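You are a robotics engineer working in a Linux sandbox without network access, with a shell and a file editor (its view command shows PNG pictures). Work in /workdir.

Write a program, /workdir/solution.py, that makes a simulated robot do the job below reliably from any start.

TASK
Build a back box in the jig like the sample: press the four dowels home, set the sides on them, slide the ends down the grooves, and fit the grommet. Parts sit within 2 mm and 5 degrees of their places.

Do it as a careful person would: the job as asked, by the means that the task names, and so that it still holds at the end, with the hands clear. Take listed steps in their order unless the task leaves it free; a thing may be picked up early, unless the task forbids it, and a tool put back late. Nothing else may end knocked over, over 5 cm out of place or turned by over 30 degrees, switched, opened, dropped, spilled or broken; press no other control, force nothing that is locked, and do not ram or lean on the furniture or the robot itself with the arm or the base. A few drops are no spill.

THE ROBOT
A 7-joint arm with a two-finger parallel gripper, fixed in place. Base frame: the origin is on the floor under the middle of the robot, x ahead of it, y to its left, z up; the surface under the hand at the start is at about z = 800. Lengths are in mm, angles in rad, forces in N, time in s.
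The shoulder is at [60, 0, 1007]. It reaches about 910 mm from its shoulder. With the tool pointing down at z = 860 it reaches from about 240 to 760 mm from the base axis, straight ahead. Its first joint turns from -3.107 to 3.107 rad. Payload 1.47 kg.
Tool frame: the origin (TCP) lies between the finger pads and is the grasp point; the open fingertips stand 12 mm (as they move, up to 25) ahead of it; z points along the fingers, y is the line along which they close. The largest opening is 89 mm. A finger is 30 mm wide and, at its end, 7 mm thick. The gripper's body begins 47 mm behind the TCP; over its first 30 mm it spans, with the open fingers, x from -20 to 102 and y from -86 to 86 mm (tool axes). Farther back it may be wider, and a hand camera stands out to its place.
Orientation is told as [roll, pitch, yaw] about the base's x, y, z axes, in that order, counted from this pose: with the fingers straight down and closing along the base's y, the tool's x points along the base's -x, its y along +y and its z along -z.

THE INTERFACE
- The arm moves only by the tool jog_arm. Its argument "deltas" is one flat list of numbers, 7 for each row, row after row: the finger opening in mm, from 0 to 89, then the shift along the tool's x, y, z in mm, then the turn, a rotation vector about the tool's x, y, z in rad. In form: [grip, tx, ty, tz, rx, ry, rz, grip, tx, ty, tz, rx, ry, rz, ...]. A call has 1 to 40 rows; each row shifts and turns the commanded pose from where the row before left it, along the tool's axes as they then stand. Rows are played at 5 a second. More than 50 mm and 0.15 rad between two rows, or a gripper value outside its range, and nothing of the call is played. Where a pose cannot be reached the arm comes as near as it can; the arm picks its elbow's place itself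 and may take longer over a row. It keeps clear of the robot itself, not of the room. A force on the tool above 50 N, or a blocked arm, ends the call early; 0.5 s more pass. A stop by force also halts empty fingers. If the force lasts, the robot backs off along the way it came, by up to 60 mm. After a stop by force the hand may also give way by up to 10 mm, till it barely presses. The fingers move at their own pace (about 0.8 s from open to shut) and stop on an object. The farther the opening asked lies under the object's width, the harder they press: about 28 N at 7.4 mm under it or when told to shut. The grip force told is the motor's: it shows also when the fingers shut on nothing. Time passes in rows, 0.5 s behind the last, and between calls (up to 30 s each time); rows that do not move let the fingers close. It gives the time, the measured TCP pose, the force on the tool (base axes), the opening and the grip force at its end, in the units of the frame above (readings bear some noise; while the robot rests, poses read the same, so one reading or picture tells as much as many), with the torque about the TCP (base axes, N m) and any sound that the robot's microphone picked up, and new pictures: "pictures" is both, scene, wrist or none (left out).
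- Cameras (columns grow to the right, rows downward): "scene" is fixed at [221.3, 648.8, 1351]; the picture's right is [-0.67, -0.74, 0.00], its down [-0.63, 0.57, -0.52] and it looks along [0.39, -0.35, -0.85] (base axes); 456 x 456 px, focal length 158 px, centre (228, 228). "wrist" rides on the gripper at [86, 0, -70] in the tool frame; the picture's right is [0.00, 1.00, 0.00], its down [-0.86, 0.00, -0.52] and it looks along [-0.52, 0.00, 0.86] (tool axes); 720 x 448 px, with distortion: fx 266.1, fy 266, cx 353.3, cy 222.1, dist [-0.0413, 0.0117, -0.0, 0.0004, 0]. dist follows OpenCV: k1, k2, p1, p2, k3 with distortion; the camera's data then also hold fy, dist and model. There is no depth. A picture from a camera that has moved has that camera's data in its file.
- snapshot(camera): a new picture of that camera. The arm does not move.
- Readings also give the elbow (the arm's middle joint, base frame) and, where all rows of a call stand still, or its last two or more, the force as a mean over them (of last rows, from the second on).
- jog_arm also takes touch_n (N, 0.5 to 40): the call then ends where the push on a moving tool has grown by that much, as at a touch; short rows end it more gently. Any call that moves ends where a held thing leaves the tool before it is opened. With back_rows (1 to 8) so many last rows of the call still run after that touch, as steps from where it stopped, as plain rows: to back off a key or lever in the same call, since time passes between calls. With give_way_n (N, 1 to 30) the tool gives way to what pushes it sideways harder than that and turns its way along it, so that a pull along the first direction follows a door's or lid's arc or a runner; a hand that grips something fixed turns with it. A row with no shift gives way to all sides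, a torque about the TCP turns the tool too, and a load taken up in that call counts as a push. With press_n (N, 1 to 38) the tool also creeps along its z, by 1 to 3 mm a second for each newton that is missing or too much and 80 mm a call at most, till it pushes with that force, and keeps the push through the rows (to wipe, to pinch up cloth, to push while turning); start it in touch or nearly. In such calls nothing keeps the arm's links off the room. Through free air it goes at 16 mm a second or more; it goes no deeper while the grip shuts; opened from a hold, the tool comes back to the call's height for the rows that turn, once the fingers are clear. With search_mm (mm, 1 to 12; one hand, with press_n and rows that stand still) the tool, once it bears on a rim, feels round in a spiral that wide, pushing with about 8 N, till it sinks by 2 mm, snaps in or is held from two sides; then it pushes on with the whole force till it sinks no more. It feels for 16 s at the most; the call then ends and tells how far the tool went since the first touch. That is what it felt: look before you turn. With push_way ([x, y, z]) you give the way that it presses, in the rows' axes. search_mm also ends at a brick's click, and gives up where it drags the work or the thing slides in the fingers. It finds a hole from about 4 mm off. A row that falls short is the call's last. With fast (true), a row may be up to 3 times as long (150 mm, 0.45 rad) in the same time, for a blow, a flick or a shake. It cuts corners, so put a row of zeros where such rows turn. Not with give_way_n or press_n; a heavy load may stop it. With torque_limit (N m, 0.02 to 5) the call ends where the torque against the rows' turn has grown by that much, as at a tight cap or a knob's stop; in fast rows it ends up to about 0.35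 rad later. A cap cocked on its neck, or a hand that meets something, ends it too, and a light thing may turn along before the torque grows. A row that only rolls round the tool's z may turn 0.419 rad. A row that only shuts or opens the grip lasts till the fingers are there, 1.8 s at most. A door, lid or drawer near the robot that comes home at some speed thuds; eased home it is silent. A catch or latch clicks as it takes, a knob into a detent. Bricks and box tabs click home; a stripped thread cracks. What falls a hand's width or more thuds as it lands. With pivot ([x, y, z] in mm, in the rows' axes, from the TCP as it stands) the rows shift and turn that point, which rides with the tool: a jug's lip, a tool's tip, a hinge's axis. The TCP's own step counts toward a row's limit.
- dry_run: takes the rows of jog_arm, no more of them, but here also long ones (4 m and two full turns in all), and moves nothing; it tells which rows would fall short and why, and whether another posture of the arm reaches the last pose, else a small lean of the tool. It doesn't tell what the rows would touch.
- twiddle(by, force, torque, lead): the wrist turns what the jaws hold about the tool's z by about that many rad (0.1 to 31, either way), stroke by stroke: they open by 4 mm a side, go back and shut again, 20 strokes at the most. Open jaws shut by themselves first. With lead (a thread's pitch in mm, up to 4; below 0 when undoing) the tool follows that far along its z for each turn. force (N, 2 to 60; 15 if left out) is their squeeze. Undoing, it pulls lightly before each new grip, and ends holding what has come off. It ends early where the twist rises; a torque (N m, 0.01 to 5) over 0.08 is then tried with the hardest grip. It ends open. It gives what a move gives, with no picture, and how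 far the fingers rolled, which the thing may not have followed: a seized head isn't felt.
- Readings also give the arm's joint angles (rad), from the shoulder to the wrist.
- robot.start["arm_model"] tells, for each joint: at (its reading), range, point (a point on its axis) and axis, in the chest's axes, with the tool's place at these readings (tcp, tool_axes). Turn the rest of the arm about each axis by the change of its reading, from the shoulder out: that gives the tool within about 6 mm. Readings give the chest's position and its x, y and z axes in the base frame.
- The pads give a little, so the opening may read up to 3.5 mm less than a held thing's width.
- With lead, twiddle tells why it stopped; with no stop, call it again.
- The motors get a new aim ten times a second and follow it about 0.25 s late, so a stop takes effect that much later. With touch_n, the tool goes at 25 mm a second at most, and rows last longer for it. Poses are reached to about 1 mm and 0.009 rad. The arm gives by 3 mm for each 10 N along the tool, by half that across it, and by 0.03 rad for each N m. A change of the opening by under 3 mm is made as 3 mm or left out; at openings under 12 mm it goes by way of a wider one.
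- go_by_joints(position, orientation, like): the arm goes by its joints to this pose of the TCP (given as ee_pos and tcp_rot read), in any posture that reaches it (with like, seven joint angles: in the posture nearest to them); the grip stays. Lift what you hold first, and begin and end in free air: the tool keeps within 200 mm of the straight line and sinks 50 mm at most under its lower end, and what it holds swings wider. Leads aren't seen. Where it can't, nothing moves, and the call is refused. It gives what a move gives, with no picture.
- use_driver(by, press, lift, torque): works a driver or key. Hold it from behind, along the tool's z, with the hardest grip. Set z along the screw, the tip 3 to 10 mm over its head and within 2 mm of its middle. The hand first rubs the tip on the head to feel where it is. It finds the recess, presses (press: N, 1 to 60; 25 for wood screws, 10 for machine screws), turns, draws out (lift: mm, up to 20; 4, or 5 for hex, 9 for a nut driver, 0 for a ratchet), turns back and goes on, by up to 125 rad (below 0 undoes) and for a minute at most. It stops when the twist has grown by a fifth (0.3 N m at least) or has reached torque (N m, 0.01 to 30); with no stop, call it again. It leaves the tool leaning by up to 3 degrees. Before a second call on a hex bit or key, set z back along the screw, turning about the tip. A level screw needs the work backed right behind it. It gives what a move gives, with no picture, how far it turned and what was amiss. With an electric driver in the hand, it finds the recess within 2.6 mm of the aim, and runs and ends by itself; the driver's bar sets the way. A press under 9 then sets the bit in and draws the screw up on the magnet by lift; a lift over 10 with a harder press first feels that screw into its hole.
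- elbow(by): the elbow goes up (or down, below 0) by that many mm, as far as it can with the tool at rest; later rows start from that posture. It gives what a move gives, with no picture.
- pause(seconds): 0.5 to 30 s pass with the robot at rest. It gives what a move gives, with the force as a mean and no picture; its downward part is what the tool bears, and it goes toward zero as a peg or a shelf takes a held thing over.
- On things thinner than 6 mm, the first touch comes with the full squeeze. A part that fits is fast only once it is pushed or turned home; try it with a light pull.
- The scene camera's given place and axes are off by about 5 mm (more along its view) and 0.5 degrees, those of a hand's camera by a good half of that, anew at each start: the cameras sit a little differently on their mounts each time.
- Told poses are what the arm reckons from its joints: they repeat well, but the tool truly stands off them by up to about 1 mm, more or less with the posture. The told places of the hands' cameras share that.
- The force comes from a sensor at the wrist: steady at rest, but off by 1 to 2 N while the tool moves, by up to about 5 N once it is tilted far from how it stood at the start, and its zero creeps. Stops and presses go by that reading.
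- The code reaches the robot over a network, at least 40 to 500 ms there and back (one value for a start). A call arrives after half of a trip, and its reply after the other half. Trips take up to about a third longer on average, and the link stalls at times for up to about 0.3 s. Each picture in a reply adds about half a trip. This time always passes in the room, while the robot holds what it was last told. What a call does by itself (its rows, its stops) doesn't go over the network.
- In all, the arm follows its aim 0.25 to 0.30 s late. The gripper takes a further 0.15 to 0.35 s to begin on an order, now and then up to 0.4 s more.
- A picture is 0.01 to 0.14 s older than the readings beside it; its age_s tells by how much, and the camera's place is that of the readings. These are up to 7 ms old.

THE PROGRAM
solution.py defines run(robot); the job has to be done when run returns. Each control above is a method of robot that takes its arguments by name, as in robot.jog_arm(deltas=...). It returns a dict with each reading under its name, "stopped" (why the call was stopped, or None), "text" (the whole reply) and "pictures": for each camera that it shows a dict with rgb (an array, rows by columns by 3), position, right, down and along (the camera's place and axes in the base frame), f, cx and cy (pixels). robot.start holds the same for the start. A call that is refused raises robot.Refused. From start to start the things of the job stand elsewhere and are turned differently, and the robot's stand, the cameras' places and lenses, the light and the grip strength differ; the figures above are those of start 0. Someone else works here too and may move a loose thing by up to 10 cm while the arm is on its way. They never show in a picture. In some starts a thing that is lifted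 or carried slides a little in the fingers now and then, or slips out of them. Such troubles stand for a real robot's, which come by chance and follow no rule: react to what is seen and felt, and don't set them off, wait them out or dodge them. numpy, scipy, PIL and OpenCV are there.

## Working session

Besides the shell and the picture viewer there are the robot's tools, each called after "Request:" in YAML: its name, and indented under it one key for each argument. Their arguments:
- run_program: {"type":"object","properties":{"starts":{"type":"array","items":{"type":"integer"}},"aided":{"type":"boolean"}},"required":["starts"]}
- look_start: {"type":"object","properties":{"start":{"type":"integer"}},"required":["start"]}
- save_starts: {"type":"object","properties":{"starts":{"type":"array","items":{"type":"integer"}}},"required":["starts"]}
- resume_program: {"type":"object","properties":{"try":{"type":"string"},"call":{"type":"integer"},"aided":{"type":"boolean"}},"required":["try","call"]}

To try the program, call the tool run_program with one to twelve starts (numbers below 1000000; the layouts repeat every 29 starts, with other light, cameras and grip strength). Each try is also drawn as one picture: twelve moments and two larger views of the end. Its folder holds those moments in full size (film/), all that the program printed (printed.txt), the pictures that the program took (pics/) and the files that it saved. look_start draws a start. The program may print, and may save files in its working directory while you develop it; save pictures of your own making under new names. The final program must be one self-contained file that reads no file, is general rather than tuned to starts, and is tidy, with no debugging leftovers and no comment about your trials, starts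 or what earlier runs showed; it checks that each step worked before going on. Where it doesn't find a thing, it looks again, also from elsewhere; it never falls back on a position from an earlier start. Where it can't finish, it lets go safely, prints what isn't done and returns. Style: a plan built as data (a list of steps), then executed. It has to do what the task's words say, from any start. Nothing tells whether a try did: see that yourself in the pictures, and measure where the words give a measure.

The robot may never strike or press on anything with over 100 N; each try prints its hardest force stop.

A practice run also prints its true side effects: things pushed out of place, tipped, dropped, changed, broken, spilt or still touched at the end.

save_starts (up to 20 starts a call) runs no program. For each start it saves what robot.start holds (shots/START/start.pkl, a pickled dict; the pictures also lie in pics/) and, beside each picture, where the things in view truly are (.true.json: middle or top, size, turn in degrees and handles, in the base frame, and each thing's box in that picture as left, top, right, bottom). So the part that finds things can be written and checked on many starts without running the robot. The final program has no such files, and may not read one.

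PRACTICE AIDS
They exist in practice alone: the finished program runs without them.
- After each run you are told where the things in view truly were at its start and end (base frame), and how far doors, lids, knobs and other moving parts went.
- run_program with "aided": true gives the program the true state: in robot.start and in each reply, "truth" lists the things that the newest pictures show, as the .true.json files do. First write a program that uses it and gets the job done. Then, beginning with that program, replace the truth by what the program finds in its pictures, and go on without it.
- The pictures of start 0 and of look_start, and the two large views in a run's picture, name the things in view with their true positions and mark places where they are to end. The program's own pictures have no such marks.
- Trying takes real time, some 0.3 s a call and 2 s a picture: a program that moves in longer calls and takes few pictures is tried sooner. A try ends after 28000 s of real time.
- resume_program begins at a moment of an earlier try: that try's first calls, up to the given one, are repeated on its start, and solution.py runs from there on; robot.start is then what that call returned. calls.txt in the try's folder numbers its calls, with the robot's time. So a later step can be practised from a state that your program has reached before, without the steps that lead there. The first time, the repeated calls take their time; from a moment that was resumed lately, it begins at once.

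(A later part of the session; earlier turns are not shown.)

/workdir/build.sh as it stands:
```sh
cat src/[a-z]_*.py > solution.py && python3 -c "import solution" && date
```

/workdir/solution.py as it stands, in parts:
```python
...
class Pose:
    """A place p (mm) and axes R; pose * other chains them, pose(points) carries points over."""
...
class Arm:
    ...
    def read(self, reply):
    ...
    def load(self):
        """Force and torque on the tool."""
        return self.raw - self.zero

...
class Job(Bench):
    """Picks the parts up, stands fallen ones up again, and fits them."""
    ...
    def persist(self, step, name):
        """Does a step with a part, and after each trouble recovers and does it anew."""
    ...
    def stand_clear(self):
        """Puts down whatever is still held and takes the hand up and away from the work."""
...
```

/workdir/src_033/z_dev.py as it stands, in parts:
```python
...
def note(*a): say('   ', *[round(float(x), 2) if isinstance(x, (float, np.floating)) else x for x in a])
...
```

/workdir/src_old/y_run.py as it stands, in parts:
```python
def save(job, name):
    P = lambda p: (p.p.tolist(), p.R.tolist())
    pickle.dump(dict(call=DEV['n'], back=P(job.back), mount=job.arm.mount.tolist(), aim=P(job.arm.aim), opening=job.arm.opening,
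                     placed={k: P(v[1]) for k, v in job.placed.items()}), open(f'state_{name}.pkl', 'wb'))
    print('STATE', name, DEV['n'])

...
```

```bash
cd /workdir && cat src/e_bench.py src/y_run.py src/z_dev.py
```

```text
# ---------------------------------------------------------------- the bench
# Places are given from the middle of the back's top face: x along it, y away from the dowel holder, z up.

@dataclass(eq=False)
class Part:
    name: str
    shape: Shape
    paint: Paint
    place: Pose  # where it belongs in the box
    store: Pose  # its slot in the holder or rack; None for a loose part
    pinch: float  # the height of the fingertips on it, from its middle
    entry: float  # how far above its place it first meets its seat
    at: Pose = None  # where it was last seen (base frame)
    handled: bool = False  # if so, it may have fallen and lie any way up
    misses: tuple = ()  # points where the fingers shut on nothing
    done: bool = False

    @property
    def size(self):
        return self.shape.high - self.shape.low

    @property
    def upright(self):
        return nearest_axis(self.at, UP)[2] > 0

    def across(self, way):
        """Its extent in that direction."""
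        return np.ptp(self.at(self.shape.points) @ way)


PARTS = [
    *(Part(f"dowel {i + 1}", DOWEL, BEECH, Pose(hole + 5 * UP, yaw=ACROSS), Pose((slot, -125, 1), yaw=ACROSS), 2, 8)
      for i, (hole, slot) in enumerate(zip(HOLES, (-45, 45, -15, 15)))),
    Part("far side", SIDE, STAINED, Pose((0, 44, 21), yaw=np.pi), None, -3, 18),
    Part("near side", SIDE, STAINED, Pose((0, -44, 21)), None, -3, 18),
    Part("plain end", PLAIN_END, STAINED, Pose((-88, 0, 21), yaw=ACROSS), Pose((181, -15, 9), yaw=ACROSS), -7, 42),
    Part("notched end", NOTCHED_END, STAINED, Pose((88, 0, 21), yaw=ACROSS), Pose((229, -15, 9), yaw=ACROSS), -9, 42),
    Part("grommet", GROMMET, RUBBER, Pose((88, 0, 28.5), yaw=ACROSS), None, -2, 27)]

TABLE = -16
SAMPLE = Shape([Block((126, 326), (119, 219), (TABLE, 36))])
CARTONS = Shape([Block((-600, 126), (120, 600), (TABLE, 50))])
WORK_AREA = Shape([Block((-100, 100), (-170, 50), (TABLE, 42))])
TABLE_TOP = Block((-450, 330), (-165, 110), (-50, 250))  # well within its edges
FIXTURES = [Shape([Block(*spans)]) for spans in (
    ((-700, 360), (-190, 700), (-50, TABLE)),  # the table
    ((-114, 114), (-62, 62), (TABLE, -10)),  # the jig's plate
    *((xs, (-59, 59), (TABLE, -3.5)) for xs in ((-100, -70), (70, 100))),  # its stops
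    *(((-109, 109), ys, (TABLE, -3.5)) for ys in ((-50, -33), (33, 50))),
    ((-60, 60), (-139, -111), (TABLE, -4)),  # the dowel holder
    ((160, 250), (-71, 41), (TABLE, -2)),  # the rack
)] + [BACK, SAMPLE]

# Where the camera looks: round the robot for the jig (turn, radius), at the back to measure it (x, y, distance, turn),
# and over the table for loose parts (x, y).
SWEEP = [(0, 600), (-0.6, 600), (0.6, 600), (1.2, 500), (0.4, 450), (-0.4, 450), (-1.2, 500), (0, 520)]
SURVEY = [(-90, -30, 190, 0), (-20, -25, 155, ACROSS), (-10, -10, 145, 0), (20, -25, 155, -ACROSS), (90, -30, 190, 0)]
LOOKOUTS = [(-330, -30), (-130, -30), (70, -10), (250, -30)]

# In the tool's axes: the shut fingertips, the camera's place, and a line of sight that passes the fingers.
FINGERTIPS = Shape([Block((-16, 16), (-5.9, 5.9), (10, 24))], 1).only(lambda x, y, z: (x == 16) & (abs(y) == 5.9))
CAMERA, SIGHT = np.array([86, 0, -70]), np.array([-0.42, 0, 0.91])


def overlap(points, things, margin):
    """How far the points would have to rise to pass over the things that they come near."""
    rise = -100.0
    for shape, pose in things:
        frame = Pose(pose.p, yaw=level_frames(pose)[0].yaw)
        corners = (frame.inv * pose)(shape.corners)
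        local, low, high = frame.inv(points), corners.min(0), corners.max(0)
        near = ((local > low - margin) & (local < high + margin))[:, :2].all(1)
        rise = np.max(high[2] - local[near, 2], initial=rise)
    return rise


class Bench:
    """Knows where things are, looks for them, and takes the hand round them."""

    def __init__(self, robot):
        self.arm = Arm(robot)
        self.parts = {part.name: replace(part) for part in PARTS}
        self.back = self.plywood = self.in_work = None
        self.held = None  # the pose of the part in the fingers, in the tool's axes
        self.scan_shifts = cycle((0, 70, -40))

    @property
    def ahead(self):
        return self.back.yaw + ACROSS

    def things(self, but=None):
        """Shapes and poses of all that is known to be on the bench; the table comes first."""
        return ([(shape, self.back) for shape in FIXTURES]
                + [(part.shape, part.at) for part in self.parts.values() if part.at and part is not but])

    def go(self, goal, part=None, **options):
        """Takes the hand, and the part if it holds one, over everything on the way to the goal."""
        arm, points = self.arm, hand_points(max(self.arm.opening, self.arm.width))
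        points = np.vstack([points, self.held(part.shape.points) if part else arm.tips])
        things = self.things(part) + [(CARTONS, self.back)]
        height = max(pose.p[2] + overlap(pose(points), things, 12) for pose in arm.way_to(goal, 24))
        height = height + 18 if part else max(height + 9, self.back.p[2] + 75)
        arm.travel(goal, height, step=14 if part else 40, **options)

    def look_at(self, point, distance, heading, lean=0.0):
        """A picture of a point from about that far away."""
        arm = self.arm
        lean = np.clip((np.linalg.norm((point - arm.shoulder)[:2]) - 330) / 400, 0, lean)
        goal, _ = arm.within_reach(upright_tool(point, heading, lean) * Pose(-CAMERA - distance * SIGHT), point, 20)
        try:
            if self.back:
                low = overlap(goal(hand_points(89)), self.things() + [(CARTONS, self.back)], 10) + 20
                self.go(goal.moved(UP * max(0, low)), look=True)
            else:
                arm.travel(goal, 0, look=True)
        except Trouble:  # a picture from as near as the arm gets will do
            arm.move(look=True)
        return arm.view

    def look_round(self, part, point, distance):
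        """Pictures of a spot from above and from two sides."""
        self.arm.opening = 89
        return [self.look_at(point, distance + part.size.max() / 4, self.arm.outward(point) + aside, lean)
                for aside, lean in ((1, 0), (0, 0.4), (-1, 0))]

    def find_jig(self):
        """Finds the back, feels its height, and learns from it how the camera and the fingers sit."""
        arm, height = self.arm, 800 - TABLE
        first, back = arm.outward(arm.pose.p), find_back(arm.view, arm.pose.p, height)
        for aside, radius in SWEEP:
            if back:
                point = back.p
                back = find_back(self.look_at(point, 260, arm.outward(point), 0.2), point, point[2])
                if back:
                    break
            point = arm.shoulder * [1, 1, 0] + turn((first + aside) * UP) @ (radius, 0, height)
            back = find_back(self.look_at(point, 380, first + aside, 0.3), point, height)
        else:
            raise Trouble("the plywood back was not found")
        square = arm.outward(back.p) - ACROSS
        self.back = Pose(back.p, yaw=square + wrap(back.yaw - square, np.pi))
        DEV["ref"] = self.back  #dev
        views = [self.look_at(self.back(x, y, 0), distance, self.ahead + aside) for x, y, distance, aside in SURVEY]
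        arm.opening = 0
        spot = self.back(0, -20, 0)
        self.go(arm.within_reach(arm.tips_at(spot, self.ahead), spot, 25)[0].moved(25 * UP), look=True)
        closed = arm.view
        if not arm.rise(-45, step=1.5, touch=2):
            raise Trouble("the back was not felt where it was seen")
        found = calibrate(views, self.back, min(arm.pose(arm.tips + x * X)[2] for x in (-15, 15)))
        if not found:
            raise Trouble("the back could not be measured")
        self.back, arm.mount = found
        DEV["ref"] = self.back  #dev
        closed.pose = closed.told.nudged(arm.mount)
        arm.tips[1] = closed.tool.inv(fit([closed], FINGERTIPS, closed.tool, (0, 2.5, 0, 0, 0, 0))[0].p)[1]
        face = self.back([(x, y, 0) for x in range(-80, 81, 10) for y in range(-30, 31, 10)])
        self.plywood = np.median(views[0].sample(views[0].pixel(face[views[0].sees(face)])), 0)
        note("tips", arm.tips, "plywood", self.plywood)  #dev
        for part in self.parts.values():
            part.at = part.store and self.back * part.store

    def painted(self, part):
        return lambda colours: part.paint.covers(colours, self.plywood)

    def match(self, part, views, guess, shift, level=True):
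        """Fits the part within about shift of a guess. Returns its pose and how well edges and colour agree, 0 to 1."""
        others, up = self.things(part), np.abs(nearest_axis(guess, UP))
        turns = shift / np.sqrt(part.size @ part.size - part.size ** 2) * (1, 1, part.shape is not DOWEL)
        slack = np.r_[shift * (1 - up), turns * up] if level else np.r_[shift, shift, shift, 1.5 * turns]
        pose, share = fit(views, part.shape, guess, slack, others)
        if not level and part.shape is not DOWEL:
            twins = [pose * Pose(R=R) for R in QUARTER_TURNS if np.allclose(np.abs(R) @ part.size, part.size)]
            pose = max(twins, key=lambda twin: evidence(views, part.shape, twin, others)
                       - 3 * np.linalg.norm(part.at.gap_to(twin)[3:]))
            pose, share = fit(views, part.shape, pose, slack / shift, others)
        if part.shape is SIDE and up[2]:
            marks = [groove_marks(views, pose * Pose(yaw=yaw)) for yaw in (0, np.pi)]
            if marks[1] > marks[0] + 0.2:
                pose, share = fit(views, SIDE, pose * Pose(yaw=np.pi), slack / shift, others)
            share *= 1 if max(marks) > 0.18 else 0.6
        if part.shape is DOWEL and up[2]:  # it shows but faintly on the back, but it fills the hole that it stands in
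            shades = hole_shades(views, [hole for hole in self.back(HOLES) if np.linalg.norm((hole - pose.p)[:2]) < 3])
            share += 0.2 * np.sign(shades.mean() - 0.55) if len(shades) else 0
        colour = painted_share(views, part.shape, pose, self.painted(part), others)
        note("match", part.name, fmt(pose), share, colour)  #dev
        doubt = 0.12 * sum(np.linalg.norm(pose.p - point) < 4 for point in part.misses)
        return pose, share * min(1, 0.4 + colour) - doubt

    def seats(self, part):
        """The slots and places that are free and would take the part."""
        seats = [self.back * seat for other in self.parts.values() if np.allclose(other.size, part.size)
                 for seat in (other.store, other.place) if seat]
        return [seat for seat in seats if all(np.linalg.norm(seat.p - pose.p) > 4 for _, pose in self.things(part))]

    def rests(self, part, pose, within):
        """Whether the part would sit in a seat there, or else neither float nor stick in something."""
        things, points = self.things(part), pose(part.shape.points)
        if not FIXTURES[0].holds(np.r_[self.back.inv(pose.p)[:2], TABLE - 1]):
            return False
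        seated = any(np.linalg.norm((seat.p - pose.p)[:2]) < part.size[1] + 1 for seat in self.seats(part))
        return ((seated and abs(pose.R[2, 2]) > 0.7)
                or (overlap(points, things, -within) < within and overlap(points, things, within) > -within))

    def sightings(self, part, views, spots, half):
        """Poses and likenesses of what looks like the part, round each spot in its view."""
        lies, floors = [np.eye(3)], [TABLE]
        if part.handled:
            lies.append(turn(ACROSS * (Y if part.shape is DOWEL else X)))
            floors += [-1] + [42] * self.parts["near side"].done
        found = []
        for (view, spot), lie, floor in product(spots, lies, floors):
            length, width, height = np.abs(lie) @ part.size
            level = (*spot[:2], self.back.p[2] + floor + height)
            tops = (bright_spots(views, level, half, 6) if length < 10 and len(spots) == 1
                    else likely_places(view, level, half, length, width, self.painted(part), 6))
            for top in tops:
                guess = top * Pose((0, 0, -height / 2), lie)
                if self.rests(part, guess, 4 + 12 * part.handled):
                    near = sorted(views, key=lambda v: np.linalg.norm(v.pose.p - guess.p))[:2 + (len(spots) == 1)]
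                    found.append(self.match(part, near, guess, 4 + 3 * part.handled, not part.handled))
        return found

    def tumbled(self, part, views, spot, half):
        """Sightings, by its colour, of a part that may lie aslant on other things."""
        alike = [(other.shape, other.at) for other in self.parts.values()
                 if other.paint is part.paint and other is not part]
        guesses = coloured_places(views, part.shape, np.r_[spot[:2], self.back.p[2] + TABLE], half, self.painted(part),
                                  alike + [(SAMPLE, self.back)])
        return [self.match(part, views, guess * Pose(R=turn(roll * X)), 6, False)
                for guess, roll in product(guesses, (0, -0.5, 0.5))]

    def scan_table(self):
        """Views that cover the table, each with the spot that it is aimed at."""
        self.arm.opening, shift = 89, next(self.scan_shifts)
        spots = [self.back(x + shift, y + shift, TABLE) for x, y in LOOKOUTS]
        views = [self.look_at(spot, 330, self.ahead, 0.35) for spot in spots]
        return views, list(zip(views, spots))

    def at_rest(self, part, pose):
        """The fitted pose, laid flat on its floor unless something props it up."""
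        points, things = part.shape.points, self.things(part)
        if part.shape is DOWEL:
            axis = pose.R[:, 2]
            if abs(axis[2]) > 0.7:
                return Pose(pose.p, turn(swing(UP, axis)) @ turn(self.ahead * UP))
            axis = axis * np.copysign(1, axis @ part.at.R[:, 2])
            level = unit(np.cross(UP, axis))
            pose = Pose(pose.p, np.array([np.cross(level, axis), level, axis]).T)
        flat = pose.turned(swing(level_frames(pose)[0].R[:, 2], UP), pose.p)
        flat = flat.moved(UP * overlap(flat(points), things, -2))
        free = flat.p[2] < pose.p[2] + 1 and overlap(flat(points), things, 3) < 1
        return flat if np.linalg.norm(flat(points) - pose(points), axis=1).max() < (7 if free else 2.5) else pose

    def confirm(self, part, sightings):
        """Takes a close look at the best sightings, and notes where the part is if it is one of them."""
        best = None, 0.58
        for _ in range(4):
            sightings = [(pose, likeness) for pose, likeness in sightings
                         if likeness > 0.4 and self.rests(part, pose, 2.5)]
            if not sightings or best[1] > (0.72 if part.shape is DOWEL else 0.62):
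                break
            seen, _ = max(sightings, key=lambda sighting: sighting[1])
            views = self.look_round(part, seen.p, 135)
            pose, likeness = self.match(part, views, seen, 3, not part.handled)
            sightings = [sighting for sighting in sightings if np.linalg.norm(sighting[0].p - seen.p) > 10]
            if likeness > best[1] and self.rests(part, pose, 2.5):
                best = pose, likeness
            elif not best[0]:  # it may have been moved meanwhile
                nearby = self.sightings(part, views, [(views[1], seen.p)], 110 + part.size.max() / 2)
                sightings += [sighting for sighting in nearby if sighting[1] > 0.6]
        if best[0]:
            part.at = self.at_rest(part, best[0]) if part.handled else best[0]
            note("FOUND", part.name, fmt(part.at), best[1], true(self, part))  #dev
        return bool(best[0])

    def find_loose_parts(self):
        """Finds the sides and the grommet. The side that stands nearer to the jig goes on first."""
        loose = [part for part in self.parts.values() if not part.store]
        far, near = self.parts["far side"], self.parts["near side"]
        for _ in range(3):
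            scan = self.scan_table()
            for part in loose:
                if not part.at:
                    self.confirm(part, self.sightings(part, *scan, 280))
            if all(part.at for part in loose):
                far.at, near.at = sorted((far.at, near.at), key=lambda pose: np.linalg.norm(pose.p - self.back.p))
                return
        raise Trouble("the sides and the grommet were not all found")

    def search(self, part):
        """Looks for a part round the point where it was last, then over the whole table."""
        spot, half = part.at.p, 120 + part.size.max() / 2
        views = self.look_round(part, spot, 190)
        seats = [seat for seat in self.seats(part) if np.linalg.norm(seat.p - spot) < 150]
        found = [self.match(part, views, guess, 5, not part.handled) for guess in [part.at] + seats]
        found += self.sightings(part, views, [(views[1], spot)], half)
        if part.handled and part.shape is not DOWEL:
            found += self.tumbled(part, views, spot, half)
        if not (self.confirm(part, found) or self.confirm(part, self.sightings(part, *self.scan_table(), 280))):
            part.handled = True
            raise Trouble(f"the {part.name} was not found")


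# ---------------------------------------------------------------- the plan

PLAN = [
    (Job.find_jig,),
    (Job.find_loose_parts,),
    (Job.persist, Job.fit_part, "dowel 1"),
    (Job.persist, Job.fit_part, "dowel 2"),
    (Job.persist, Job.fit_part, "dowel 3"),
    (Job.persist, Job.fit_part, "dowel 4"),
    (Job.persist, Job.bring_forward, "grommet"),
    (Job.persist, Job.fit_part, "far side"),
    (Job.persist, Job.fit_part, "near side"),
    (Job.persist, Job.fit_part, "plain end"),
    (Job.persist, Job.fit_part, "notched end"),
    (Job.persist, Job.fit_part, "grommet"),
    (Job.inspect,),
]


def run(robot):
    job = Job(robot)
    dev_start(job)  #dev
    try:
        for step, *details in PLAN:
            note("STEP", step.__name__, *details[1:])  #dev
            step(job, *details)
    except Exception as trouble:  # whatever it was, the hand has to let go and get clear
        print("Stopped:", trouble)
    finally:  #dev
        pickle.dump(DEV['log'], open('log.pkl', 'wb'))  #dev
    job.stand_clear()
    missing = [part.name for part in job.parts.values() if not part.done]
    print("Not fitted: " + ", ".join(missing) if missing else "The box is built.")

import pickle, sys, inspect, warnings
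warnings.filterwarnings("ignore", "Gimbal")
np.set_printoptions(suppress=True, linewidth=220, precision=2)
DEV = dict(n=0, log=[], ref=Pose(), quiet=False)
LOG = []
def say(*a):
    LOG.append(' '.join(map(str, a))); open('trace.txt', 'a').write(LOG[-1] + '\n')
def note(*a): say('   ', *[round(float(x), 2) if isinstance(x, (float, np.floating)) else x for x in a])
def fmt(P, ref=None):
    Q = (ref or DEV['ref']).inv * P
    return f'{Q.p.round(2)} rpy {Rotation.from_matrix(Q.R).as_euler("xyz", degrees=True).round(2)}'
def trace(arm):
    DEV['n'] += 1; r = DEV['ref']; o = arm.reply
    who = '<'.join(f.function for f in inspect.stack(0)[2:4])
    DEV['log'].append(dict({k: v for k, v in o.items() if k not in ('pictures', 'truth')}, aim=(arm.aim.p, arm.aim.R), load=arm.load, who=who, mount=arm.mount, pic=arm.view is not None, ref=(r.p, r.R), opening=arm.opening, truth=o.get('truth') if arm.view else None, job=snapshot()))
    R = r.R.T @ arm.pose.R
    f1 = lambda v, n=1: '[' + ' '.join(f'{x:.{n}f}' for x in v) + ']'
    say(DEV['n'], who[:22], f1(r.inv(arm.pose.p)), 'a' + f1((arm.aim.p - arm.pose.p) @ r.R), 'z' + f1(np.degrees(R[:2, 2])), 'h%.1f' % np.degrees(np.arctan2(R[0, 1], -R[1, 1])),
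          'F' + f1(arm.load[:3] @ r.R), 'T' + f1(arm.load[3:] @ r.R, 2), 'w', o['width'], (o.get('stopped') or '').replace('stopped in row', 'STOP').replace('the force on the tool', 'F')[:44], o.get('heard') or '', 'PIC' if arm.view else '')
def truth(arm, name):
    T = arm.reply.get('truth') or []
    if isinstance(T, dict): T = T['things']
    return [Pose(t['centre'], yaw=np.radians(t['yaw'])) for t in T if t['name'] == name]
def snapshot():
    j = DEV.get('job'); P = lambda p: p and (p.p.tolist(), p.R.tolist())
    return j and dict(part=DEV.get('part'), held=P(j.held), plywood=None if j.plywood is None else j.plywood.tolist(), tips=j.arm.tips.tolist(), parts={n: (P(p.at), p.done) for n, p in j.parts.items()})
TRUE_NAMES={'dowel':'wooden dowel','side':'grooved side','plain end':'plain end','notched end':'notched end','grommet':'cable grommet'}
def true(job, part):
    T = job.arm.reply.get('truth') or []
    if isinstance(T, dict): T = T['things']
    T = [t for t in T if t['name'] == [b for a, b in TRUE_NAMES.items() if a in part.name][0]]
    if not T: return ''
    t = min(T, key=lambda t: np.linalg.norm(t['centre'] - part.at.p))
    return f"true {((t['centre'] - part.at.p) @ job.back.R).round()} yaw {wrap(t['yaw'] - np.degrees(job.back.yaw), 360):.0f} tilt {t['tilt']}"
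def print(*a): say("    PRINT", *a)
def dev_start(job):
    DEV['job'] = job; DEV['rng'] = np.random.default_rng(int(job.arm.view.rgb.sum()))
    DEV['todrop'] = DROPS(DEV['rng']); DEV['attempts'] = ATTEMPTS
def dev_drop(part):
    if part.name in DEV.get('todrop', ()): DEV['todrop'].remove(part.name); DEV['drop'] = True
def dev_let_fall(arm, rows):
    DEV['drop'] = False; k = int(DEV['rng'].uniform(0.1, 0.9) * min(len(rows) - 3, 35))
    rows = [[r[0] if i < k else arm.width + 3.5, *r[1:]] for i, r in enumerate(rows[:k + 5])]
    arm.read(arm.robot.jog_arm(deltas=[float(v) for r in rows for v in r]))
    for r in rows: arm.aim = arm.aim.nudged(np.array(r[1:], float))
    trace(arm); raise Trouble('drop')
def dev_skip(job, part):
    job.arm.grip(clear_of(job.arm.width)); job.arm.rise(40); job.held = None; note('SKIP')
DROPS = lambda rng: [f'dowel {rng.integers(1, 3)}', f'dowel {rng.integers(3, 5)}', ('far side', 'near side')[rng.integers(2)], ('plain end', 'notched end')[rng.integers(2)], 'grommet']
ATTEMPTS = None
STRESSDROPS = lambda rng: [f'dowel {rng.integers(1, 5)}', ('far side', 'near side')[rng.integers(2)], ('plain end', 'notched end')[rng.integers(2)], 'grommet']
DROPS = lambda rng: []
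```

```bash
cd /workdir && cat src/b_view.py | head -150; ls *.py | tr '\n' ' '; ls runs/034_start143/pics | grep png | tail -75 | tr '\n' ' '; sed -n 235,262p runs/034_start143/calls.txt
```

```text
# ---------------------------------------------------------------- pictures

class View:
    """One wrist picture. mount corrects the told place of the camera."""

    def __init__(self, picture, tool, opening, mount):
        self.rgb = picture["rgb"]
        self.smooth = cv2.GaussianBlur(self.rgb.astype(np.float32), (0, 0), 0.6)
        u, _, v = np.linalg.svd(np.array([picture[k] for k in ("right", "down", "along")], float).T)
        self.told = Pose(picture["position"], u @ v)
        self.focal = np.array([picture["f"], picture.get("fy", picture["f"])])
        self.centre = np.array([picture["cx"], picture["cy"]])
        self.lens = np.array(picture.get("dist", np.zeros(5)), float)
        self.tool, self.opening = tool, opening
        self.pose = self.told.nudged(mount)

    def bend(self, xy):
        k1, k2, p1, p2, k3 = self.lens
        x, y = xy[..., 0], xy[..., 1]
        r2 = x * x + y * y
        gain = 1 + r2 * (k1 + r2 * (k2 + r2 * k3))
        return np.stack([x * gain + 2 * p1 * x * y + p2 * (r2 + 2 * x * x),
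                         y * gain + 2 * p2 * x * y + p1 * (r2 + 2 * y * y)], -1)

    def pixel(self, points):
        q = (np.asarray(points, float) - self.pose.p) @ self.pose.R
        xy = np.clip(q[..., :2] / np.maximum(q[..., 2:], 1e-3), -3, 3)
        return self.bend(xy) * self.focal + self.centre

    def ray(self, pixels):
        bent = (np.asarray(pixels, float) - self.centre) / self.focal
        xy = bent.copy()
        for _ in range(8):
            xy += bent - self.bend(xy)
        return np.concatenate([xy, np.ones_like(xy[..., :1])], -1) @ self.pose.R.T

    def at_height(self, pixels, z):
        ray = self.ray(pixels)
        return self.pose.p + ray * ((z - self.pose.p[2]) / ray[..., 2:])

    def sample(self, pixels, image=None):
        image = self.smooth if image is None else image
        flat = np.asarray(pixels, np.float32).reshape(-1, 2)
        flat = np.pad(flat, ((0, 1024 - len(flat) % 1024), (0, 0))).reshape(-1, 1024, 2)
        values = cv2.remap(image, flat, None, cv2.INTER_CUBIC, borderMode=cv2.BORDER_REPLICATE)
        shape = np.shape(pixels)[:-1]
        return values.reshape((-1,) + image.shape[2:])[:int(np.prod(shape))].reshape(shape + image.shape[2:])

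    def sees(self, points, margin=3):
        """Which points lie in the picture and not behind the hand."""
        pixels = self.pixel(points)
        rows, columns = self.rgb.shape[:2]
        inside = (pixels > margin).all(-1) & (pixels < [columns - margin, rows - 32]).all(-1)
        return inside & ~fingers(self.opening).hides(self.tool.inv(self.pose.p), self.tool.inv(points))


class Block:
    def __init__(self, xs, ys, zs):
        self.low, self.high = np.array([xs, ys, zs], float).T

    def grid(self, pitch):
        counts = ((self.high - self.low) / pitch).astype(int) + 2
        return np.array(list(product(*map(np.linspace, self.low, self.high, counts))))

    def holds(self, points):
        return ((points > self.low) & (points < self.high)).all(-1)

    def hides(self, eye, points):
        way = points - eye
        way = np.where(np.abs(way) < 1e-9, 1e-9, way)
        a, b = (self.low + 0.02 - eye) / way, (self.high - 0.02 - eye) / way
        enter, leave = np.minimum(a, b).max(-1), np.maximum(a, b).min(-1)
        return (enter < leave) & (enter < 1) & (leave > 0)


class Shape:
    """A part made of blocks, with points along its edges."""

    def __init__(self, blocks, spacing=None):
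        self.blocks = blocks
        self.low = np.min([b.low for b in blocks], 0)
        self.high = np.max([b.high for b in blocks], 0)
        self.corners = np.array(list(product(*zip(self.low, self.high))))
        if spacing:
            self.points, self.ways = self.edge_points(spacing)

    def holds(self, points):
        return np.any([b.holds(points) for b in self.blocks], 0)

    def hides(self, eye, points):
        return np.any([b.hides(eye, points) for b in self.blocks], 0)

    def edge_points(self, spacing):
        found = {}
        for axis in range(3):
            along, u, v = np.roll(np.eye(3), -axis, 0)
            cuts = np.unique([[b.low[axis], b.high[axis]] for b in self.blocks])
            stations = []
            for a, b in zip(cuts, cuts[1:]):
                count = int(np.clip((b - a) / spacing, 2, 24)) if b - a > 2 else 0
                stations += list(a + (b - a) * (np.arange(count) + 0.5) / max(count, 1))
            corners = {(p @ u, q @ v) for b in self.blocks for p in (b.low, b.high) for q in (b.low, b.high)}
            for cu, cv in corners:
                points = np.outer(stations, along) + cu * u + cv * v
                filled = sum(self.holds(points + 0.05 * (i * u + j * v)).astype(int) for i in (-1, 1) for j in (-1, 1))
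                found.update({tuple(p): along for p in points[filled % 2 == 1]})
        return np.array(list(found)), np.array(list(found.values()))

    def edges(self, eye):
        shown = ~self.hides(eye, self.points)
        return self.points[shown], self.ways[shown]

    def only(self, chosen):
        """The same part with only the edge points that chosen(x, y, z) picks."""
        some, keep = Shape(self.blocks), chosen(*self.points.T)
        some.points, some.ways = self.points[keep], self.ways[keep]
        return some

    def drill(self, middles, radius=3.1, axis=UP):
        """Adds the rims of round holes to the edges."""
        spokes = np.array([turn(a * axis) @ X for a in np.linspace(0, 2 * np.pi, 12, endpoint=False)])
        self.points = np.vstack([self.points] + [middle + radius * spokes for middle in middles])
        self.ways = np.vstack([self.ways] + [np.cross(axis, spokes)] * len(middles))


class Rounded(Shape):
    """A part whose outer corners, seen along y, are rounded."""
    RADIUS = 3

    def edges(self, eye):
        points, ways = super().edges(eye)
        beyond = np.sign(points) * np.maximum(np.abs(points) - self.high + self.RADIUS, 0) * [1, 0, 1]
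        corner = (beyond[:, ::2] != 0).all(-1, keepdims=True)
        return points + corner * (self.RADIUS * unit(beyond) - beyond), ways


class Rod(Shape):
    """A round pin along z, with chamfered ends; its outline depends on the viewpoint."""

    def __init__(self, radius, length):
        super().__init__([Block((-radius, radius), (-radius, radius), (-length / 2, length / 2))], 5)
        self.radius, self.half = radius, length / 2

    def edges(self, eye):
        toward = unit(eye * [1, 1, 0])
        across = np.cross(UP, toward)
        heights = np.linspace(1.5 - self.half, self.half - 1.5, 12)
        points = [s * self.radius * across + h * UP for s in (-1, 1) for h in heights]
base.py base2.py base3.py cal0.py dev.py dump.py e1.py e2.py e3.py ed.py ex1.py ex2.py ex3.py ex4.py ex5.py exp_tail.py fitk.py inhand.py kin.py lay.py mkexp.py mont.py off.py presses.py rec.py slides.py snaps.py sol_022.py sol_033.py solution.py st1.py t.py t1.py t10.py t11.py t12.py t13.py t14.py t15.py t16.py t17.py t18.py t2.py t3.py t4.py t5.py t6.py t7.py t8.py t9.py vis0.py zoom.py 050_wrist.png 051_wrist.png 056_wrist.png 060_wrist.png 093_wrist.png 097_wrist.png 101_wrist.png 124_wrist.png 128_wrist.png 131_wrist.png 162_wrist.png 165_wrist.png 168_wrist.png 199_wrist.png 203_wrist.png 206_wrist.png 223_wrist.png 227_wrist.png 230_wrist.png 249_wrist.png 253_wrist.png 256_wrist.png 275_wrist.png 278_wrist.png 281_wrist.png 297_wrist.png 302_wrist.png 303_wrist.png 304_wrist.png 305_wrist.png 306_wrist.png 307_wrist.png 308_wrist.png 313_wrist.png 314_wrist.png 315_wrist.png 316_wrist.png 317_wrist.png 318_wrist.png 319_wrist.png 324_wrist.png 325_wrist.png 326_wrist.png 327_wrist.png 328_wrist.png 329_wrist.png 330_wrist.png 335_wrist.png 336_wrist.png 337_wrist.png 338_wrist.png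 339_wrist.png 340_wrist.png 341_wrist.png 346_wrist.png 347_wrist.png 348_wrist.png 349_wrist.png 350_wrist.png 351_wrist.png 352_wrist.png 357_wrist.png 358_wrist.png 359_wrist.png 360_wrist.png 361_wrist.png 362_wrist.png 363_wrist.png 368_wrist.png 369_wrist.png 370_wrist.png 371_wrist.png 372_wrist.png 373_wrist.png 374_wrist.png 235 567.0 s jog_arm
236 568.8 s jog_arm
237 571.5 s jog_arm
238 572.9 s jog_arm
239 574.5 s jog_arm
240 576.2 s jog_arm
241 581.4 s jog_arm
242 583.3 s jog_arm
243 588.9 s jog_arm
244 590.4 s jog_arm
245 592.7 s jog_arm
246 594.2 s jog_arm
247 596.5 s jog_arm
248 597.8 s jog_arm
249 600.7 s jog_arm
250 602.2 s jog_arm
251 603.7 s jog_arm
252 605.4 s jog_arm
253 606.7 s jog_arm
254 608.4 s jog_arm
255 609.7 s jog_arm
256 618.8 s jog_arm
257 620.4 s jog_arm
258 623.4 s jog_arm
259 625.5 s jog_arm
260 628.2 s jog_arm
261 632.1 s jog_arm
262 635.9 s jog_arm
```

```bash
cd /workdir && cat mont.py | head -30; python3 - <<'E'
from PIL import Image
d='runs/034_start143/pics/'
ims=[Image.open(d+f'{n}_wrist.png') for n in ('297','303','306','308')]
W,H=ims[0].size
m=Image.new('RGB',(2*W,2*H))
for i,im in enumerate(ims): m.paste(im,((i%2)*W,(i//2)*H))
m.save('m143.png')
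E
cat runs/034_start143/pics/297_wrist.json; sed -n 150,230p src/b_view.py
```

```text
import sys,cv2,numpy as np
def mont(ims,cols):
    h=max(i.shape[0] for i in ims);w=max(i.shape[1] for i in ims)
    rows=(len(ims)+cols-1)//cols
    o=np.zeros((rows*h,cols*w,3),np.uint8)
    for k,i in enumerate(ims):
        if i.ndim==2: i=cv2.cvtColor(i,cv2.COLOR_GRAY2BGR)
        o[k//cols*h:k//cols*h+i.shape[0],k%cols*w:k%cols*w+i.shape[1]]=i
    return o
if __name__=='__main__':
    out=sys.argv[1];cols=int(sys.argv[2])
    ims=[]
    for f in sys.argv[3:]:
        i=cv2.imread(f);cv2.putText(i,f[-40:],(3,14),0,0.45,(0,255,255),1);ims.append(i)
    cv2.imwrite(out,mont(ims,cols))
{"position": [688.1, 576.9, 973.5], "right": [0.8589, -0.0801, 0.506], "down": [-0.125, -0.9907, 0.0554], "along": [0.4968, -0.1109, -0.8607], "f": 266.1, "cx": 353.3, "cy": 222.1, "fy": 266.0, "dist": [-0.0413, 0.0117, -0.0, 0.0004, 0], "model": "radial", "age_s": 0.055}        points = [s * self.radius * across + h * UP for s in (-1, 1) for h in heights]
        ways = [UP] * len(points)
        for end in (-1, 1):
            outward = -toward if end * eye[2] > self.half else toward
            for a in np.linspace(-1.1, 1.1, 7):
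                spoke = np.cos(a) * outward + np.sin(a) * across
                points.append((self.radius - 0.3) * spoke + end * (self.half - 0.3) * UP)
                ways.append(np.cross(UP, spoke))
        return np.array(points), np.array(ways)


class Group:
    """Several placed shapes taken as one, with the edges that lie near a point."""

    def __init__(self, members, point, radius):
        self.members, self.point, self.radius = members, point, radius

    def edges(self, eye):
        found = [(pose, *shape.edges(pose.inv(eye))) for shape, pose in self.members]
        points = np.vstack([pose(points) for pose, points, _ in found])
        ways = np.vstack([ways @ pose.R.T for pose, _, ways in found])
        shown = np.linalg.norm((points - self.point)[:, :2], axis=1) < self.radius
        for shape, pose in self.members:
            shown &= ~shape.hides(pose.inv(eye), pose.inv(points + 0.001 * (eye - points))) | isinstance(shape, Rod)
        return points[shown], ways[shown]


def fingertip(opening):
    """How far the fingertips stand ahead of the TCP."""
    return np.interp(opening, [0, 30, 40, 60, 89], [25, 25, 24, 21, 12.4])


def fingers(opening):
    """The room that the fingers and their links take up, in the tool's axes."""
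    tip, half = fingertip(opening), opening / 2
    stages = ((0, 5, 8), (5, 42, 13), (42, 50, 18), (50, 57, 26), (57, 64, 34), (64, 72, 44))
    return Shape([Block((-15.5, 15.5), sorted((sign * half, sign * (half + thickness))), (tip - end, tip - start))
                  for sign in (-1, 1) for start, end, thickness in stages])


def clear_of(width):
    """An opening that passes round a part this wide."""
    return min(round(width) + 10, 89)


@lru_cache(maxsize=None)
def hand_points(opening):
    """Points all over the fingers, the gripper's body and the wrist, in the tool's axes."""
    body = [Block((-20, 102), (-86, 86), (-77, -45)), Block((-45, 45), (-50, 50), (-250, -85))]
    return np.vstack([block.grid((7, 7, 13)) for block in fingers(opening).blocks] + [block.grid(18) for block in body])


class Profiles:
    """The colour steps across a shape's edges, where a guess of its pose puts them in one view."""
    STEP = 0.25

    def __init__(self, view, shape, guess, reach, others=()):
        self.steps = np.arange(-reach, reach + 1e-6, self.STEP)
        points, ways = shape.edges(guess.inv(view.pose.p))
        shown = view.sees(guess(points))
        for other, pose in others:
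            shown &= ~other.hides(pose.inv(view.pose.p), pose.inv(guess(points)))
        self.points, ways = points[shown], ways[shown]
        self.pixels = view.pixel(guess(self.points))
        along = unit(view.pixel(guess(self.points + 0.1 * ways)) - self.pixels)
        self.across = along[:, ::-1] * [1, -1]
        grid = (self.pixels[:, None, None] + self.across[:, None, None] * self.steps[:, None, None]
                + along[:, None, None] * np.array([-1.2, 0, 1.2])[:, None])
        colour = np.sqrt(np.maximum(view.sample(grid).mean(2), 0) + 8)
        self.strength = np.linalg.norm(np.gradient(colour, self.STEP, axis=1), axis=-1)
        for other, pose in others:
            if isinstance(shape, Rod) and other is BACK:  # its strong outline would outweigh a dowel's faint one
                beyond = (np.abs(pose.inv(view.at_height(grid[:, :, 1], pose.p[2]))) - BACK.high)[..., :2].max(-1)
                self.strength = np.where(np.abs(beyond) < 1.3, self.strength.clip(max=0.11), self.strength)
        self.slope = np.stack([self.offsets(view, guess.nudged(n)) / n.sum()
                               for n in np.diag([0.1] * 3 + [0.001] * 3)], -1)

    def offsets(self, view, pose):
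        return ((view.pixel(pose(self.points)) - self.pixels) * self.across).sum(-1)

    def support(self, nudges):
```

View /workdir/m143.png

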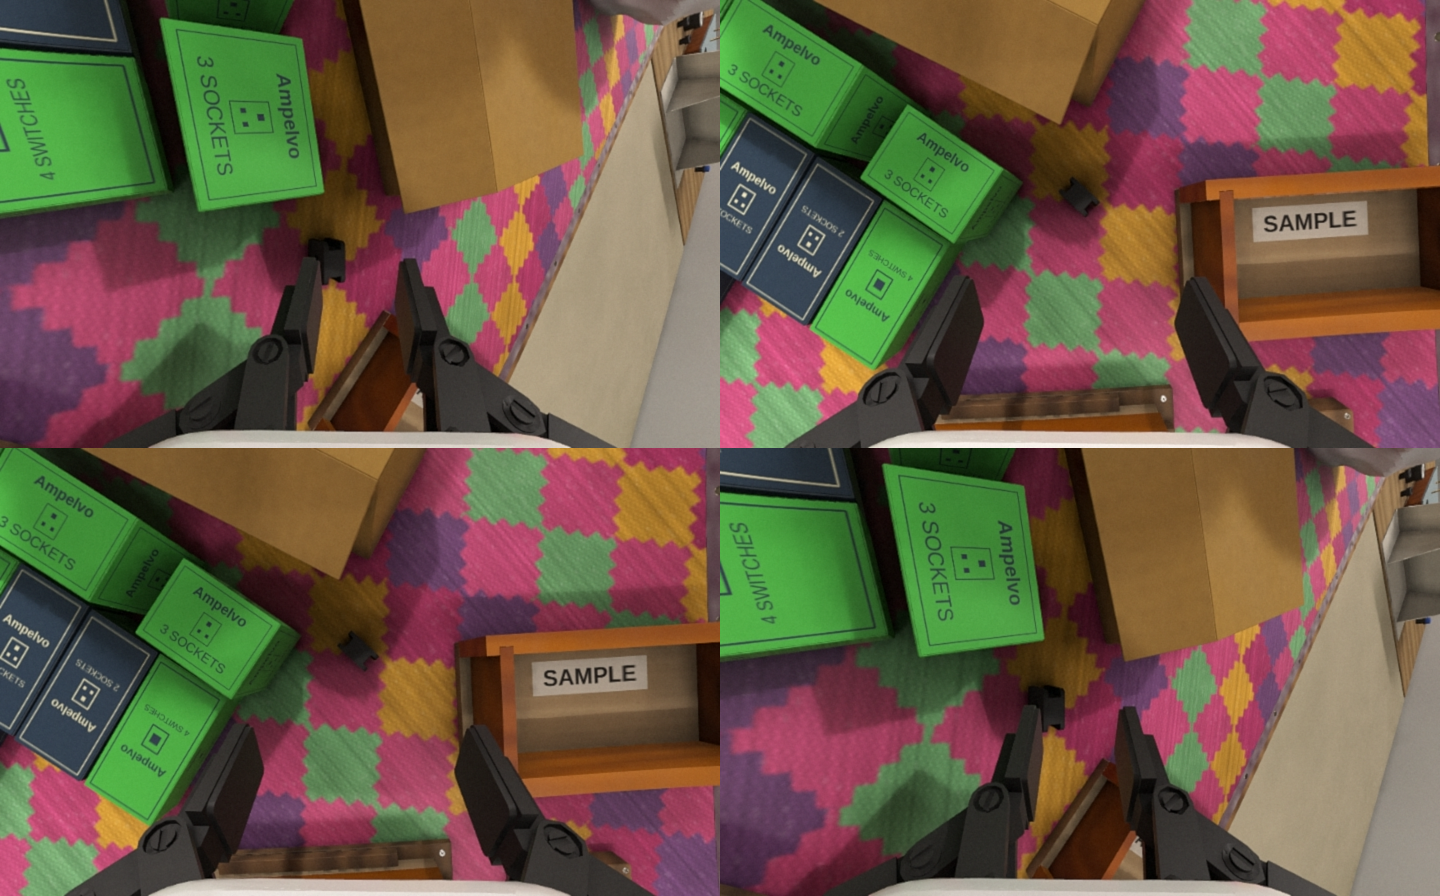

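```bash
cd /workdir && sh build.sh && cat mkexp.py && ls shots | tr '\n' ' '
```

```text
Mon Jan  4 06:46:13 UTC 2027
import sys,glob,pickle,re,numpy as np
body=sys.argv[1]; ST=[]
s=''.join(open(f).read() for f in sorted(glob.glob('src/[a-z]_*.py')) if 'y_run' not in f)
for a in sys.argv[2:]:
    run,call=a.split(':'); call=int(call); log=pickle.load(open(f'runs/{run}/log.pkl','rb')); o=log[call-1]
    n=int(run.split('start')[1]); d=pickle.load(open(f'shots/{n%29}/start.pkl','rb'))
    L=lambda t:[np.array(x).tolist() for x in t]
    ST.append(dict(call=call,ee=list(o['ee_pos']),aim=L(o['aim']),back=L(o['ref']),mount=np.array(o['mount']).tolist(),model=d['arm_model'],zero=(np.r_[o.get('mean force',o['contact_force']),o['torque']]-o['load']).tolist(),opening=o.get('opening',0)))
s+=f"\nSTATES={ST!r}\n"+'''
def resume(robot):
    st=min(STATES,key=lambda s:np.linalg.norm(np.subtract(s['ee'],robot.start['ee_pos'])))
    robot.start['arm_model']=st['model']
    job=Job(robot); arm=job.arm; job.back=DEV['ref']=Pose(*st['back']); arm.mount=np.array(st['mount']); arm.aim=Pose(*st['aim']); arm.opening=st['opening']; arm.zero=np.array(st['zero'])
    DEV['n']=st['call']
    return job
'''+open(body).read()
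open('solution.py','w').write(s)
0 1 10 11 12 13 14 15 16 17 18 19 2 20 21 22 23 24 25 26 27 28 3 4 5 6 7 8 9 
```

Request:
run_program:
  starts: [143]
  aided: true

```text
start 143: the program ran to its end; ended at 611 s after 273 calls; force stops 0; side effects: none; picture: runs/035_start143/film.png
truly, at the start (base frame, mm): grooved side middle [433.0, 551.0, 821.0], turned 52.0 degrees; grooved side middle [304.0, 613.0, 821.0], turned -175.0 degrees; plain end middle [668.0, 285.0, 825.0], turned -48.0 degrees; notched end middle [700.0, 250.0, 825.0], turned -48.0 degrees; cable grommet middle [713.0, 447.0, 813.0], turned 174.0 degrees; wooden dowel middle [436.0, 381.0, 817.0], turned -48.0 degrees; wooden dowel middle [456.0, 359.0, 817.0], turned -48.0 degrees; wooden dowel middle [476.0, 336.0, 817.0], turned -48.0 degrees; wooden dowel middle [496.0, 314.0, 817.0], turned -48.0 degrees; plywood back middle [559.0, 431.0, 811.0], turned -48.0 degrees
truly, at the end (base frame, mm): grooved side middle [592.0, 460.0, 837.0], turned 132.0 degrees; grooved side middle [526.0, 401.0, 837.0], turned -48.0 degrees; plain end middle [500.0, 496.0, 837.0], turned -48.0 degrees; notched end middle [617.0, 365.0, 837.0], turned -48.0 degrees; cable grommet middle [617.0, 364.0, 844.0], turned 132.0 degrees; plywood back middle [559.0, 431.0, 811.0], turned -48.0 degrees; four-switch carton middle [616.0, 611.0, 815.0], turned 96.0 degrees; two-socket carton middle [610.0, 670.0, 815.0], turned 95.0 degrees; three-socket carton middle [708.0, 615.0, 829.0], turned -86.0 degrees; sample box middle [836.0, 376.0, 826.0], turned -48.0 degrees; two-socket carton middle [489.0, 750.0, 815.0], turned -84.0 degrees; two-socket carton middle [605.0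, 729.0, 815.0], turned -84.0 degrees
truly, parts that move: shipping carton lid turns from 0 (shut) to 170 (open) degrees: -0 at the start, -0 to -0 on the way, -0 at the end
```

```bash
cd /workdir && grep -nE "grommet|STEP|TROUBLE|grip \[" runs/035_start143/trace.txt | cut -c1-190 | tail -50; ls runs/034_start143/pics | grep png | head -40 | tr '\n' ' '; head -32 runs/034_start143/calls.txt | tr '\n' ';'; echo; head -32 runs/035_start143/calls.txt | tr '\n' ';'
```

```text
1:    STEP find_jig
15:    STEP find_loose_parts
53:    match grommet [-194.25  158.5    -2.5 ] rpy [  0.    0.  130.1] 0.48 0.33
54:    match grommet [-270.25  148.86   -2.5 ] rpy [ 0.    0.   54.33] 0.4 0.16
55:    match grommet [-288.44 -159.29   -2.5 ] rpy [   0.     0.  -174.5] 0.38 0.2
56:    match grommet [-302.94   99.87   -2.5 ] rpy [  0.     0.   146.71] 0.53 0.07
57:    match grommet [ 90.06 125.86  -2.5 ] rpy [  0.     0.   132.61] 0.79 0.99
58:    match grommet [-246.01  154.42   -2.5 ] rpy [ 0.    0.   53.28] 0.49 0.22
59:    match grommet [-246.34  154.2    -2.5 ] rpy [ 0.    0.   53.24] 0.49 0.23
60:    match grommet [ 74.46 120.72  -2.5 ] rpy [  0.     0.   134.98] 0.43 0.0
61:    match grommet [-275.31  145.68   -2.5 ] rpy [ 0.    0.   62.14] 0.35 0.06
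62:    match grommet [ 90.06 125.87  -2.5 ] rpy [  0.     0.   132.59] 0.77 0.99
63:    match grommet [ 90.06 125.86  -2.5 ] rpy [  0.     0.   132.62] 0.77 0.99
64:    match grommet [105.31 112.61  -2.5 ] rpy [  0.     0.   146.37] 0.59 0.04
65:    match grommet [ 98.7  117.01  -2.5 ] rpy [  0.     0.   132.89] 0.39 0.47
69:    match grommet [ 90.08 125.68  -2.5 ] rpy [  0.     0.   132.69] 0.88 1.0
70:    FOUND grommet [ 90.08 125.68  -2.5 ] rpy [  0.     0.   132.69] 0.88 true [-0. -0.  0.] yaw -138 tilt 0
71:    STEP persist dowel 1
72:    grip [0. 0. 2.] rpy [180.   0.   0.] 0.01
111:    STEP persist dowel 2
112:    grip [0. 0. 2.] rpy [180.   0.   0.] 0.01
153:    STEP persist dowel 3
154:    grip [0. 0. 2.] rpy [180.   0.   0.] 0.0
193:    STEP persist dowel 4
194:    grip [0. 0. 2.] rpy [180.   0.   0.] 0.01
230:    STEP persist grommet
231:    grip [ 7.    1.6  -2.11] rpy [171.44 -20.42   3.01] 2.72
232:    grip [ 0.    2.4  -2.25] rpy [167.62 -13.44   2.92] 2.56
233:    STEP persist far side
234:    grip [ 0.  0. -3.] rpy [180.   0.   0.] 0.08
271:    STEP persist near side
272:    grip [ 0.  0. -3.] rpy [180.   0. 180.] 0.14
305:    STEP persist plain end
306:    grip [ 0.  0. -7.] rpy [180.   0.   0.] 0.02
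335:    STEP persist notched end
336:    grip [ 0.  0. -9.] rpy [180.   0.   0.] 0.03
367:    STEP persist grommet
368:    grip [ 7.    1.6  -2.11] rpy [171.44 -20.42   3.01] 2.72
370:    match grommet [ 89.93 125.98  -2.5 ] rpy [  0.     0.   132.94] 0.85 1.0
374:    match grommet [ 89.83 125.96  -2.5 ] rpy [  0.     0.   132.96] 0.85 0.99
401:    STEP inspect
000_scene.png 000_wrist.png 001_wrist.png 003_wrist.png 004_wrist.png 006_wrist.png 008_wrist.png 011_wrist.png 013_wrist.png 016_wrist.png 018_wrist.png 019_wrist.png 021_wrist.png 022_wrist.png 024_wrist.png 025_wrist.png 027_wrist.png 029_wrist.png 030_wrist.png 032_wrist.png 034_wrist.png 035_wrist.png 037_wrist.png 039_wrist.png 040_wrist.png 042_wrist.png 043_wrist.png 045_wrist.png 046_wrist.png 047_wrist.png 049_wrist.png 050_wrist.png 051_wrist.png 056_wrist.png 060_wrist.png 093_wrist.png 097_wrist.png 101_wrist.png 124_wrist.png 128_wrist.png 1 7.5 s jog_arm;2 11.5 s jog_arm;3 16.5 s jog_arm;4 21.5 s jog_arm;5 26.5 s jog_arm;6 27.8 s elbow;7 32.7 s jog_arm;8 36.3 s jog_arm;9 40.9 s jog_arm;10 46.0 s jog_arm;11 49.2 s jog_arm;12 52.5 s jog_arm;13 55.7 s jog_arm;14 75.8 s jog_arm;15 79.7 s jog_arm;16 83.5 s jog_arm;17 102.3 s jog_arm;18 106.2 s jog_arm;19 110.0 s jog_arm;20 118.3 s jog_arm;21 122.1 s jog_arm;22 126.0 s jog_arm;23 133.1 s jog_arm;24 137.0 s jog_arm;25 140.8 s jog_arm;26 145.7 s jog_arm;27 148.9 s jog_arm;28 152.2 s jog_arm;29 155.4 s jog_arm;30 162.7 s jog_arm;31 166.5 s jog_arm;32 170.3 s jog_arm;
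1 7.2 s jog_arm;2 10.9 s jog_arm;3 15.9 s jog_arm;4 20.9 s jog_arm;5 26.0 s jog_arm;6 27.2 s elbow;7 32.1 s jog_arm;8 35.7 s jog_arm;9 40.3 s jog_arm;10 45.3 s jog_arm;11 48.5 s jog_arm;12 51.7 s jog_arm;13 54.9 s jog_arm;14 71.4 s jog_arm;15 75.3 s jog_arm;16 79.1 s jog_arm;17 93.9 s jog_arm;18 97.7 s jog_arm;19 101.5 s jog_arm;20 109.8 s jog_arm;21 113.6 s jog_arm;22 117.4 s jog_arm;23 123.2 s jog_arm;24 125.0 s jog_arm;25 126.7 s jog_arm;26 128.0 s jog_arm;27 129.9 s jog_arm;28 131.6 s jog_arm;29 136.8 s jog_arm;30 138.6 s jog_arm;31 139.9 s jog_arm;32 141.2 s jog_arm;
```

```bash
cd /workdir && cat > mk143.py <<'E'
import sys,glob,pickle,numpy as np
s=''.join(open(f).read() for f in sorted(glob.glob('src/[a-z]_*.py')) if 'y_run' not in f)
log=pickle.load(open('runs/035_start143/log.pkl','rb')); o=log[-1]
d=pickle.load(open(f'shots/{143%29}/start.pkl','rb'))
L=lambda t:[np.array(x).tolist() for x in t]
st=dict(back=L(o['ref']),mount=np.array(o['mount']).tolist(),plywood=o['job']['plywood'],tips=o['job']['tips'],model=d['arm_model'])
s+=f"\nST={st!r}\n"+'''
def resume(robot, done):
    robot.start['arm_model']=ST['model']
    job=Job(robot); arm=job.arm; job.back=DEV['ref']=Pose(*ST['back']); arm.mount=np.array(ST['mount'])
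    arm.tips=np.array(ST['tips']); job.plywood=np.array(ST['plywood']); arm.opening=0 if arm.width<2 else round(arm.width)
    DEV['job']=job
    for p in job.parts.values():
        p.at = p.store and job.back*p.store
        if done(p.name): p.at,p.done=job.back*p.place,True
    return job
'''+open(sys.argv[1]).read()
open('solution.py','w').write(s)
E
cat > ex143.py <<'E'
def run(robot):
    job=resume(robot, lambda n: n!='grommet'); g=job.parts['grommet']
    g.at=Pose((754,538,job.back.p[2]-2.5),yaw=np.radians(85))
    DEV['attempts']=ATT
    try:
        job.persist(Job.fit_part,'grommet')
    except Trouble as t: note('END',t)
    finally: pickle.dump(DEV['log'], open('log.pkl','wb'))
    job.stand_clear()
ATT=1
E
python3 mk143.py ex143.py && python3 -c "import solution"
```

```text
(no output)
```

Request:
resume_program:
  try: "034_start143"
  call: 255
  aided: true

```text
start 143: the program ran to its end; ended at 632 s after 7 calls; force stops 1, the hardest at 55 N; side effects: none; picture: runs/036_start143/film.png
truly, at the start (base frame, mm): grooved side middle [433.0, 551.0, 821.0], turned 52.0 degrees; grooved side middle [304.0, 613.0, 821.0], turned -175.0 degrees; plain end middle [668.0, 285.0, 825.0], turned -48.0 degrees; notched end middle [700.0, 250.0, 825.0], turned -48.0 degrees; cable grommet middle [713.0, 447.0, 813.0], turned 174.0 degrees; wooden dowel middle [436.0, 381.0, 817.0], turned -48.0 degrees; wooden dowel middle [456.0, 359.0, 817.0], turned -48.0 degrees; wooden dowel middle [476.0, 336.0, 817.0], turned -48.0 degrees; wooden dowel middle [496.0, 314.0, 817.0], turned -48.0 degrees; plywood back middle [559.0, 431.0, 811.0], turned -48.0 degrees
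truly, at the end (base frame, mm): grooved side middle [592.0, 460.0, 837.0], turned 132.0 degrees; grooved side middle [527.0, 401.0, 837.0], turned -48.0 degrees; plain end middle [500.0, 496.0, 837.0], turned -48.0 degrees; notched end middle [618.0, 365.0, 837.0], turned -48.0 degrees; cable grommet middle [754.0, 538.0, 813.0], turned 175.0 degrees; plywood back middle [559.0, 431.0, 811.0], turned -48.0 degrees; four-switch carton middle [616.0, 611.0, 815.0], turned 96.0 degrees; two-socket carton middle [610.0, 670.0, 815.0], turned 95.0 degrees; three-socket carton middle [708.0, 615.0, 829.0], turned -86.0 degrees; sample box middle [836.0, 376.0, 826.0], turned -48.0 degrees; two-socket carton middle [489.0, 750.0, 815.0], turned -84.0 degrees; two-socket carton middle [605.0, 729.0, 815.0], turned -84.0 degrees
truly, parts that move: shipping carton lid turns from 0 (shut) to 170 (open) degrees: -0 at the start, -0 to -0 on the way, -0 at the end
```

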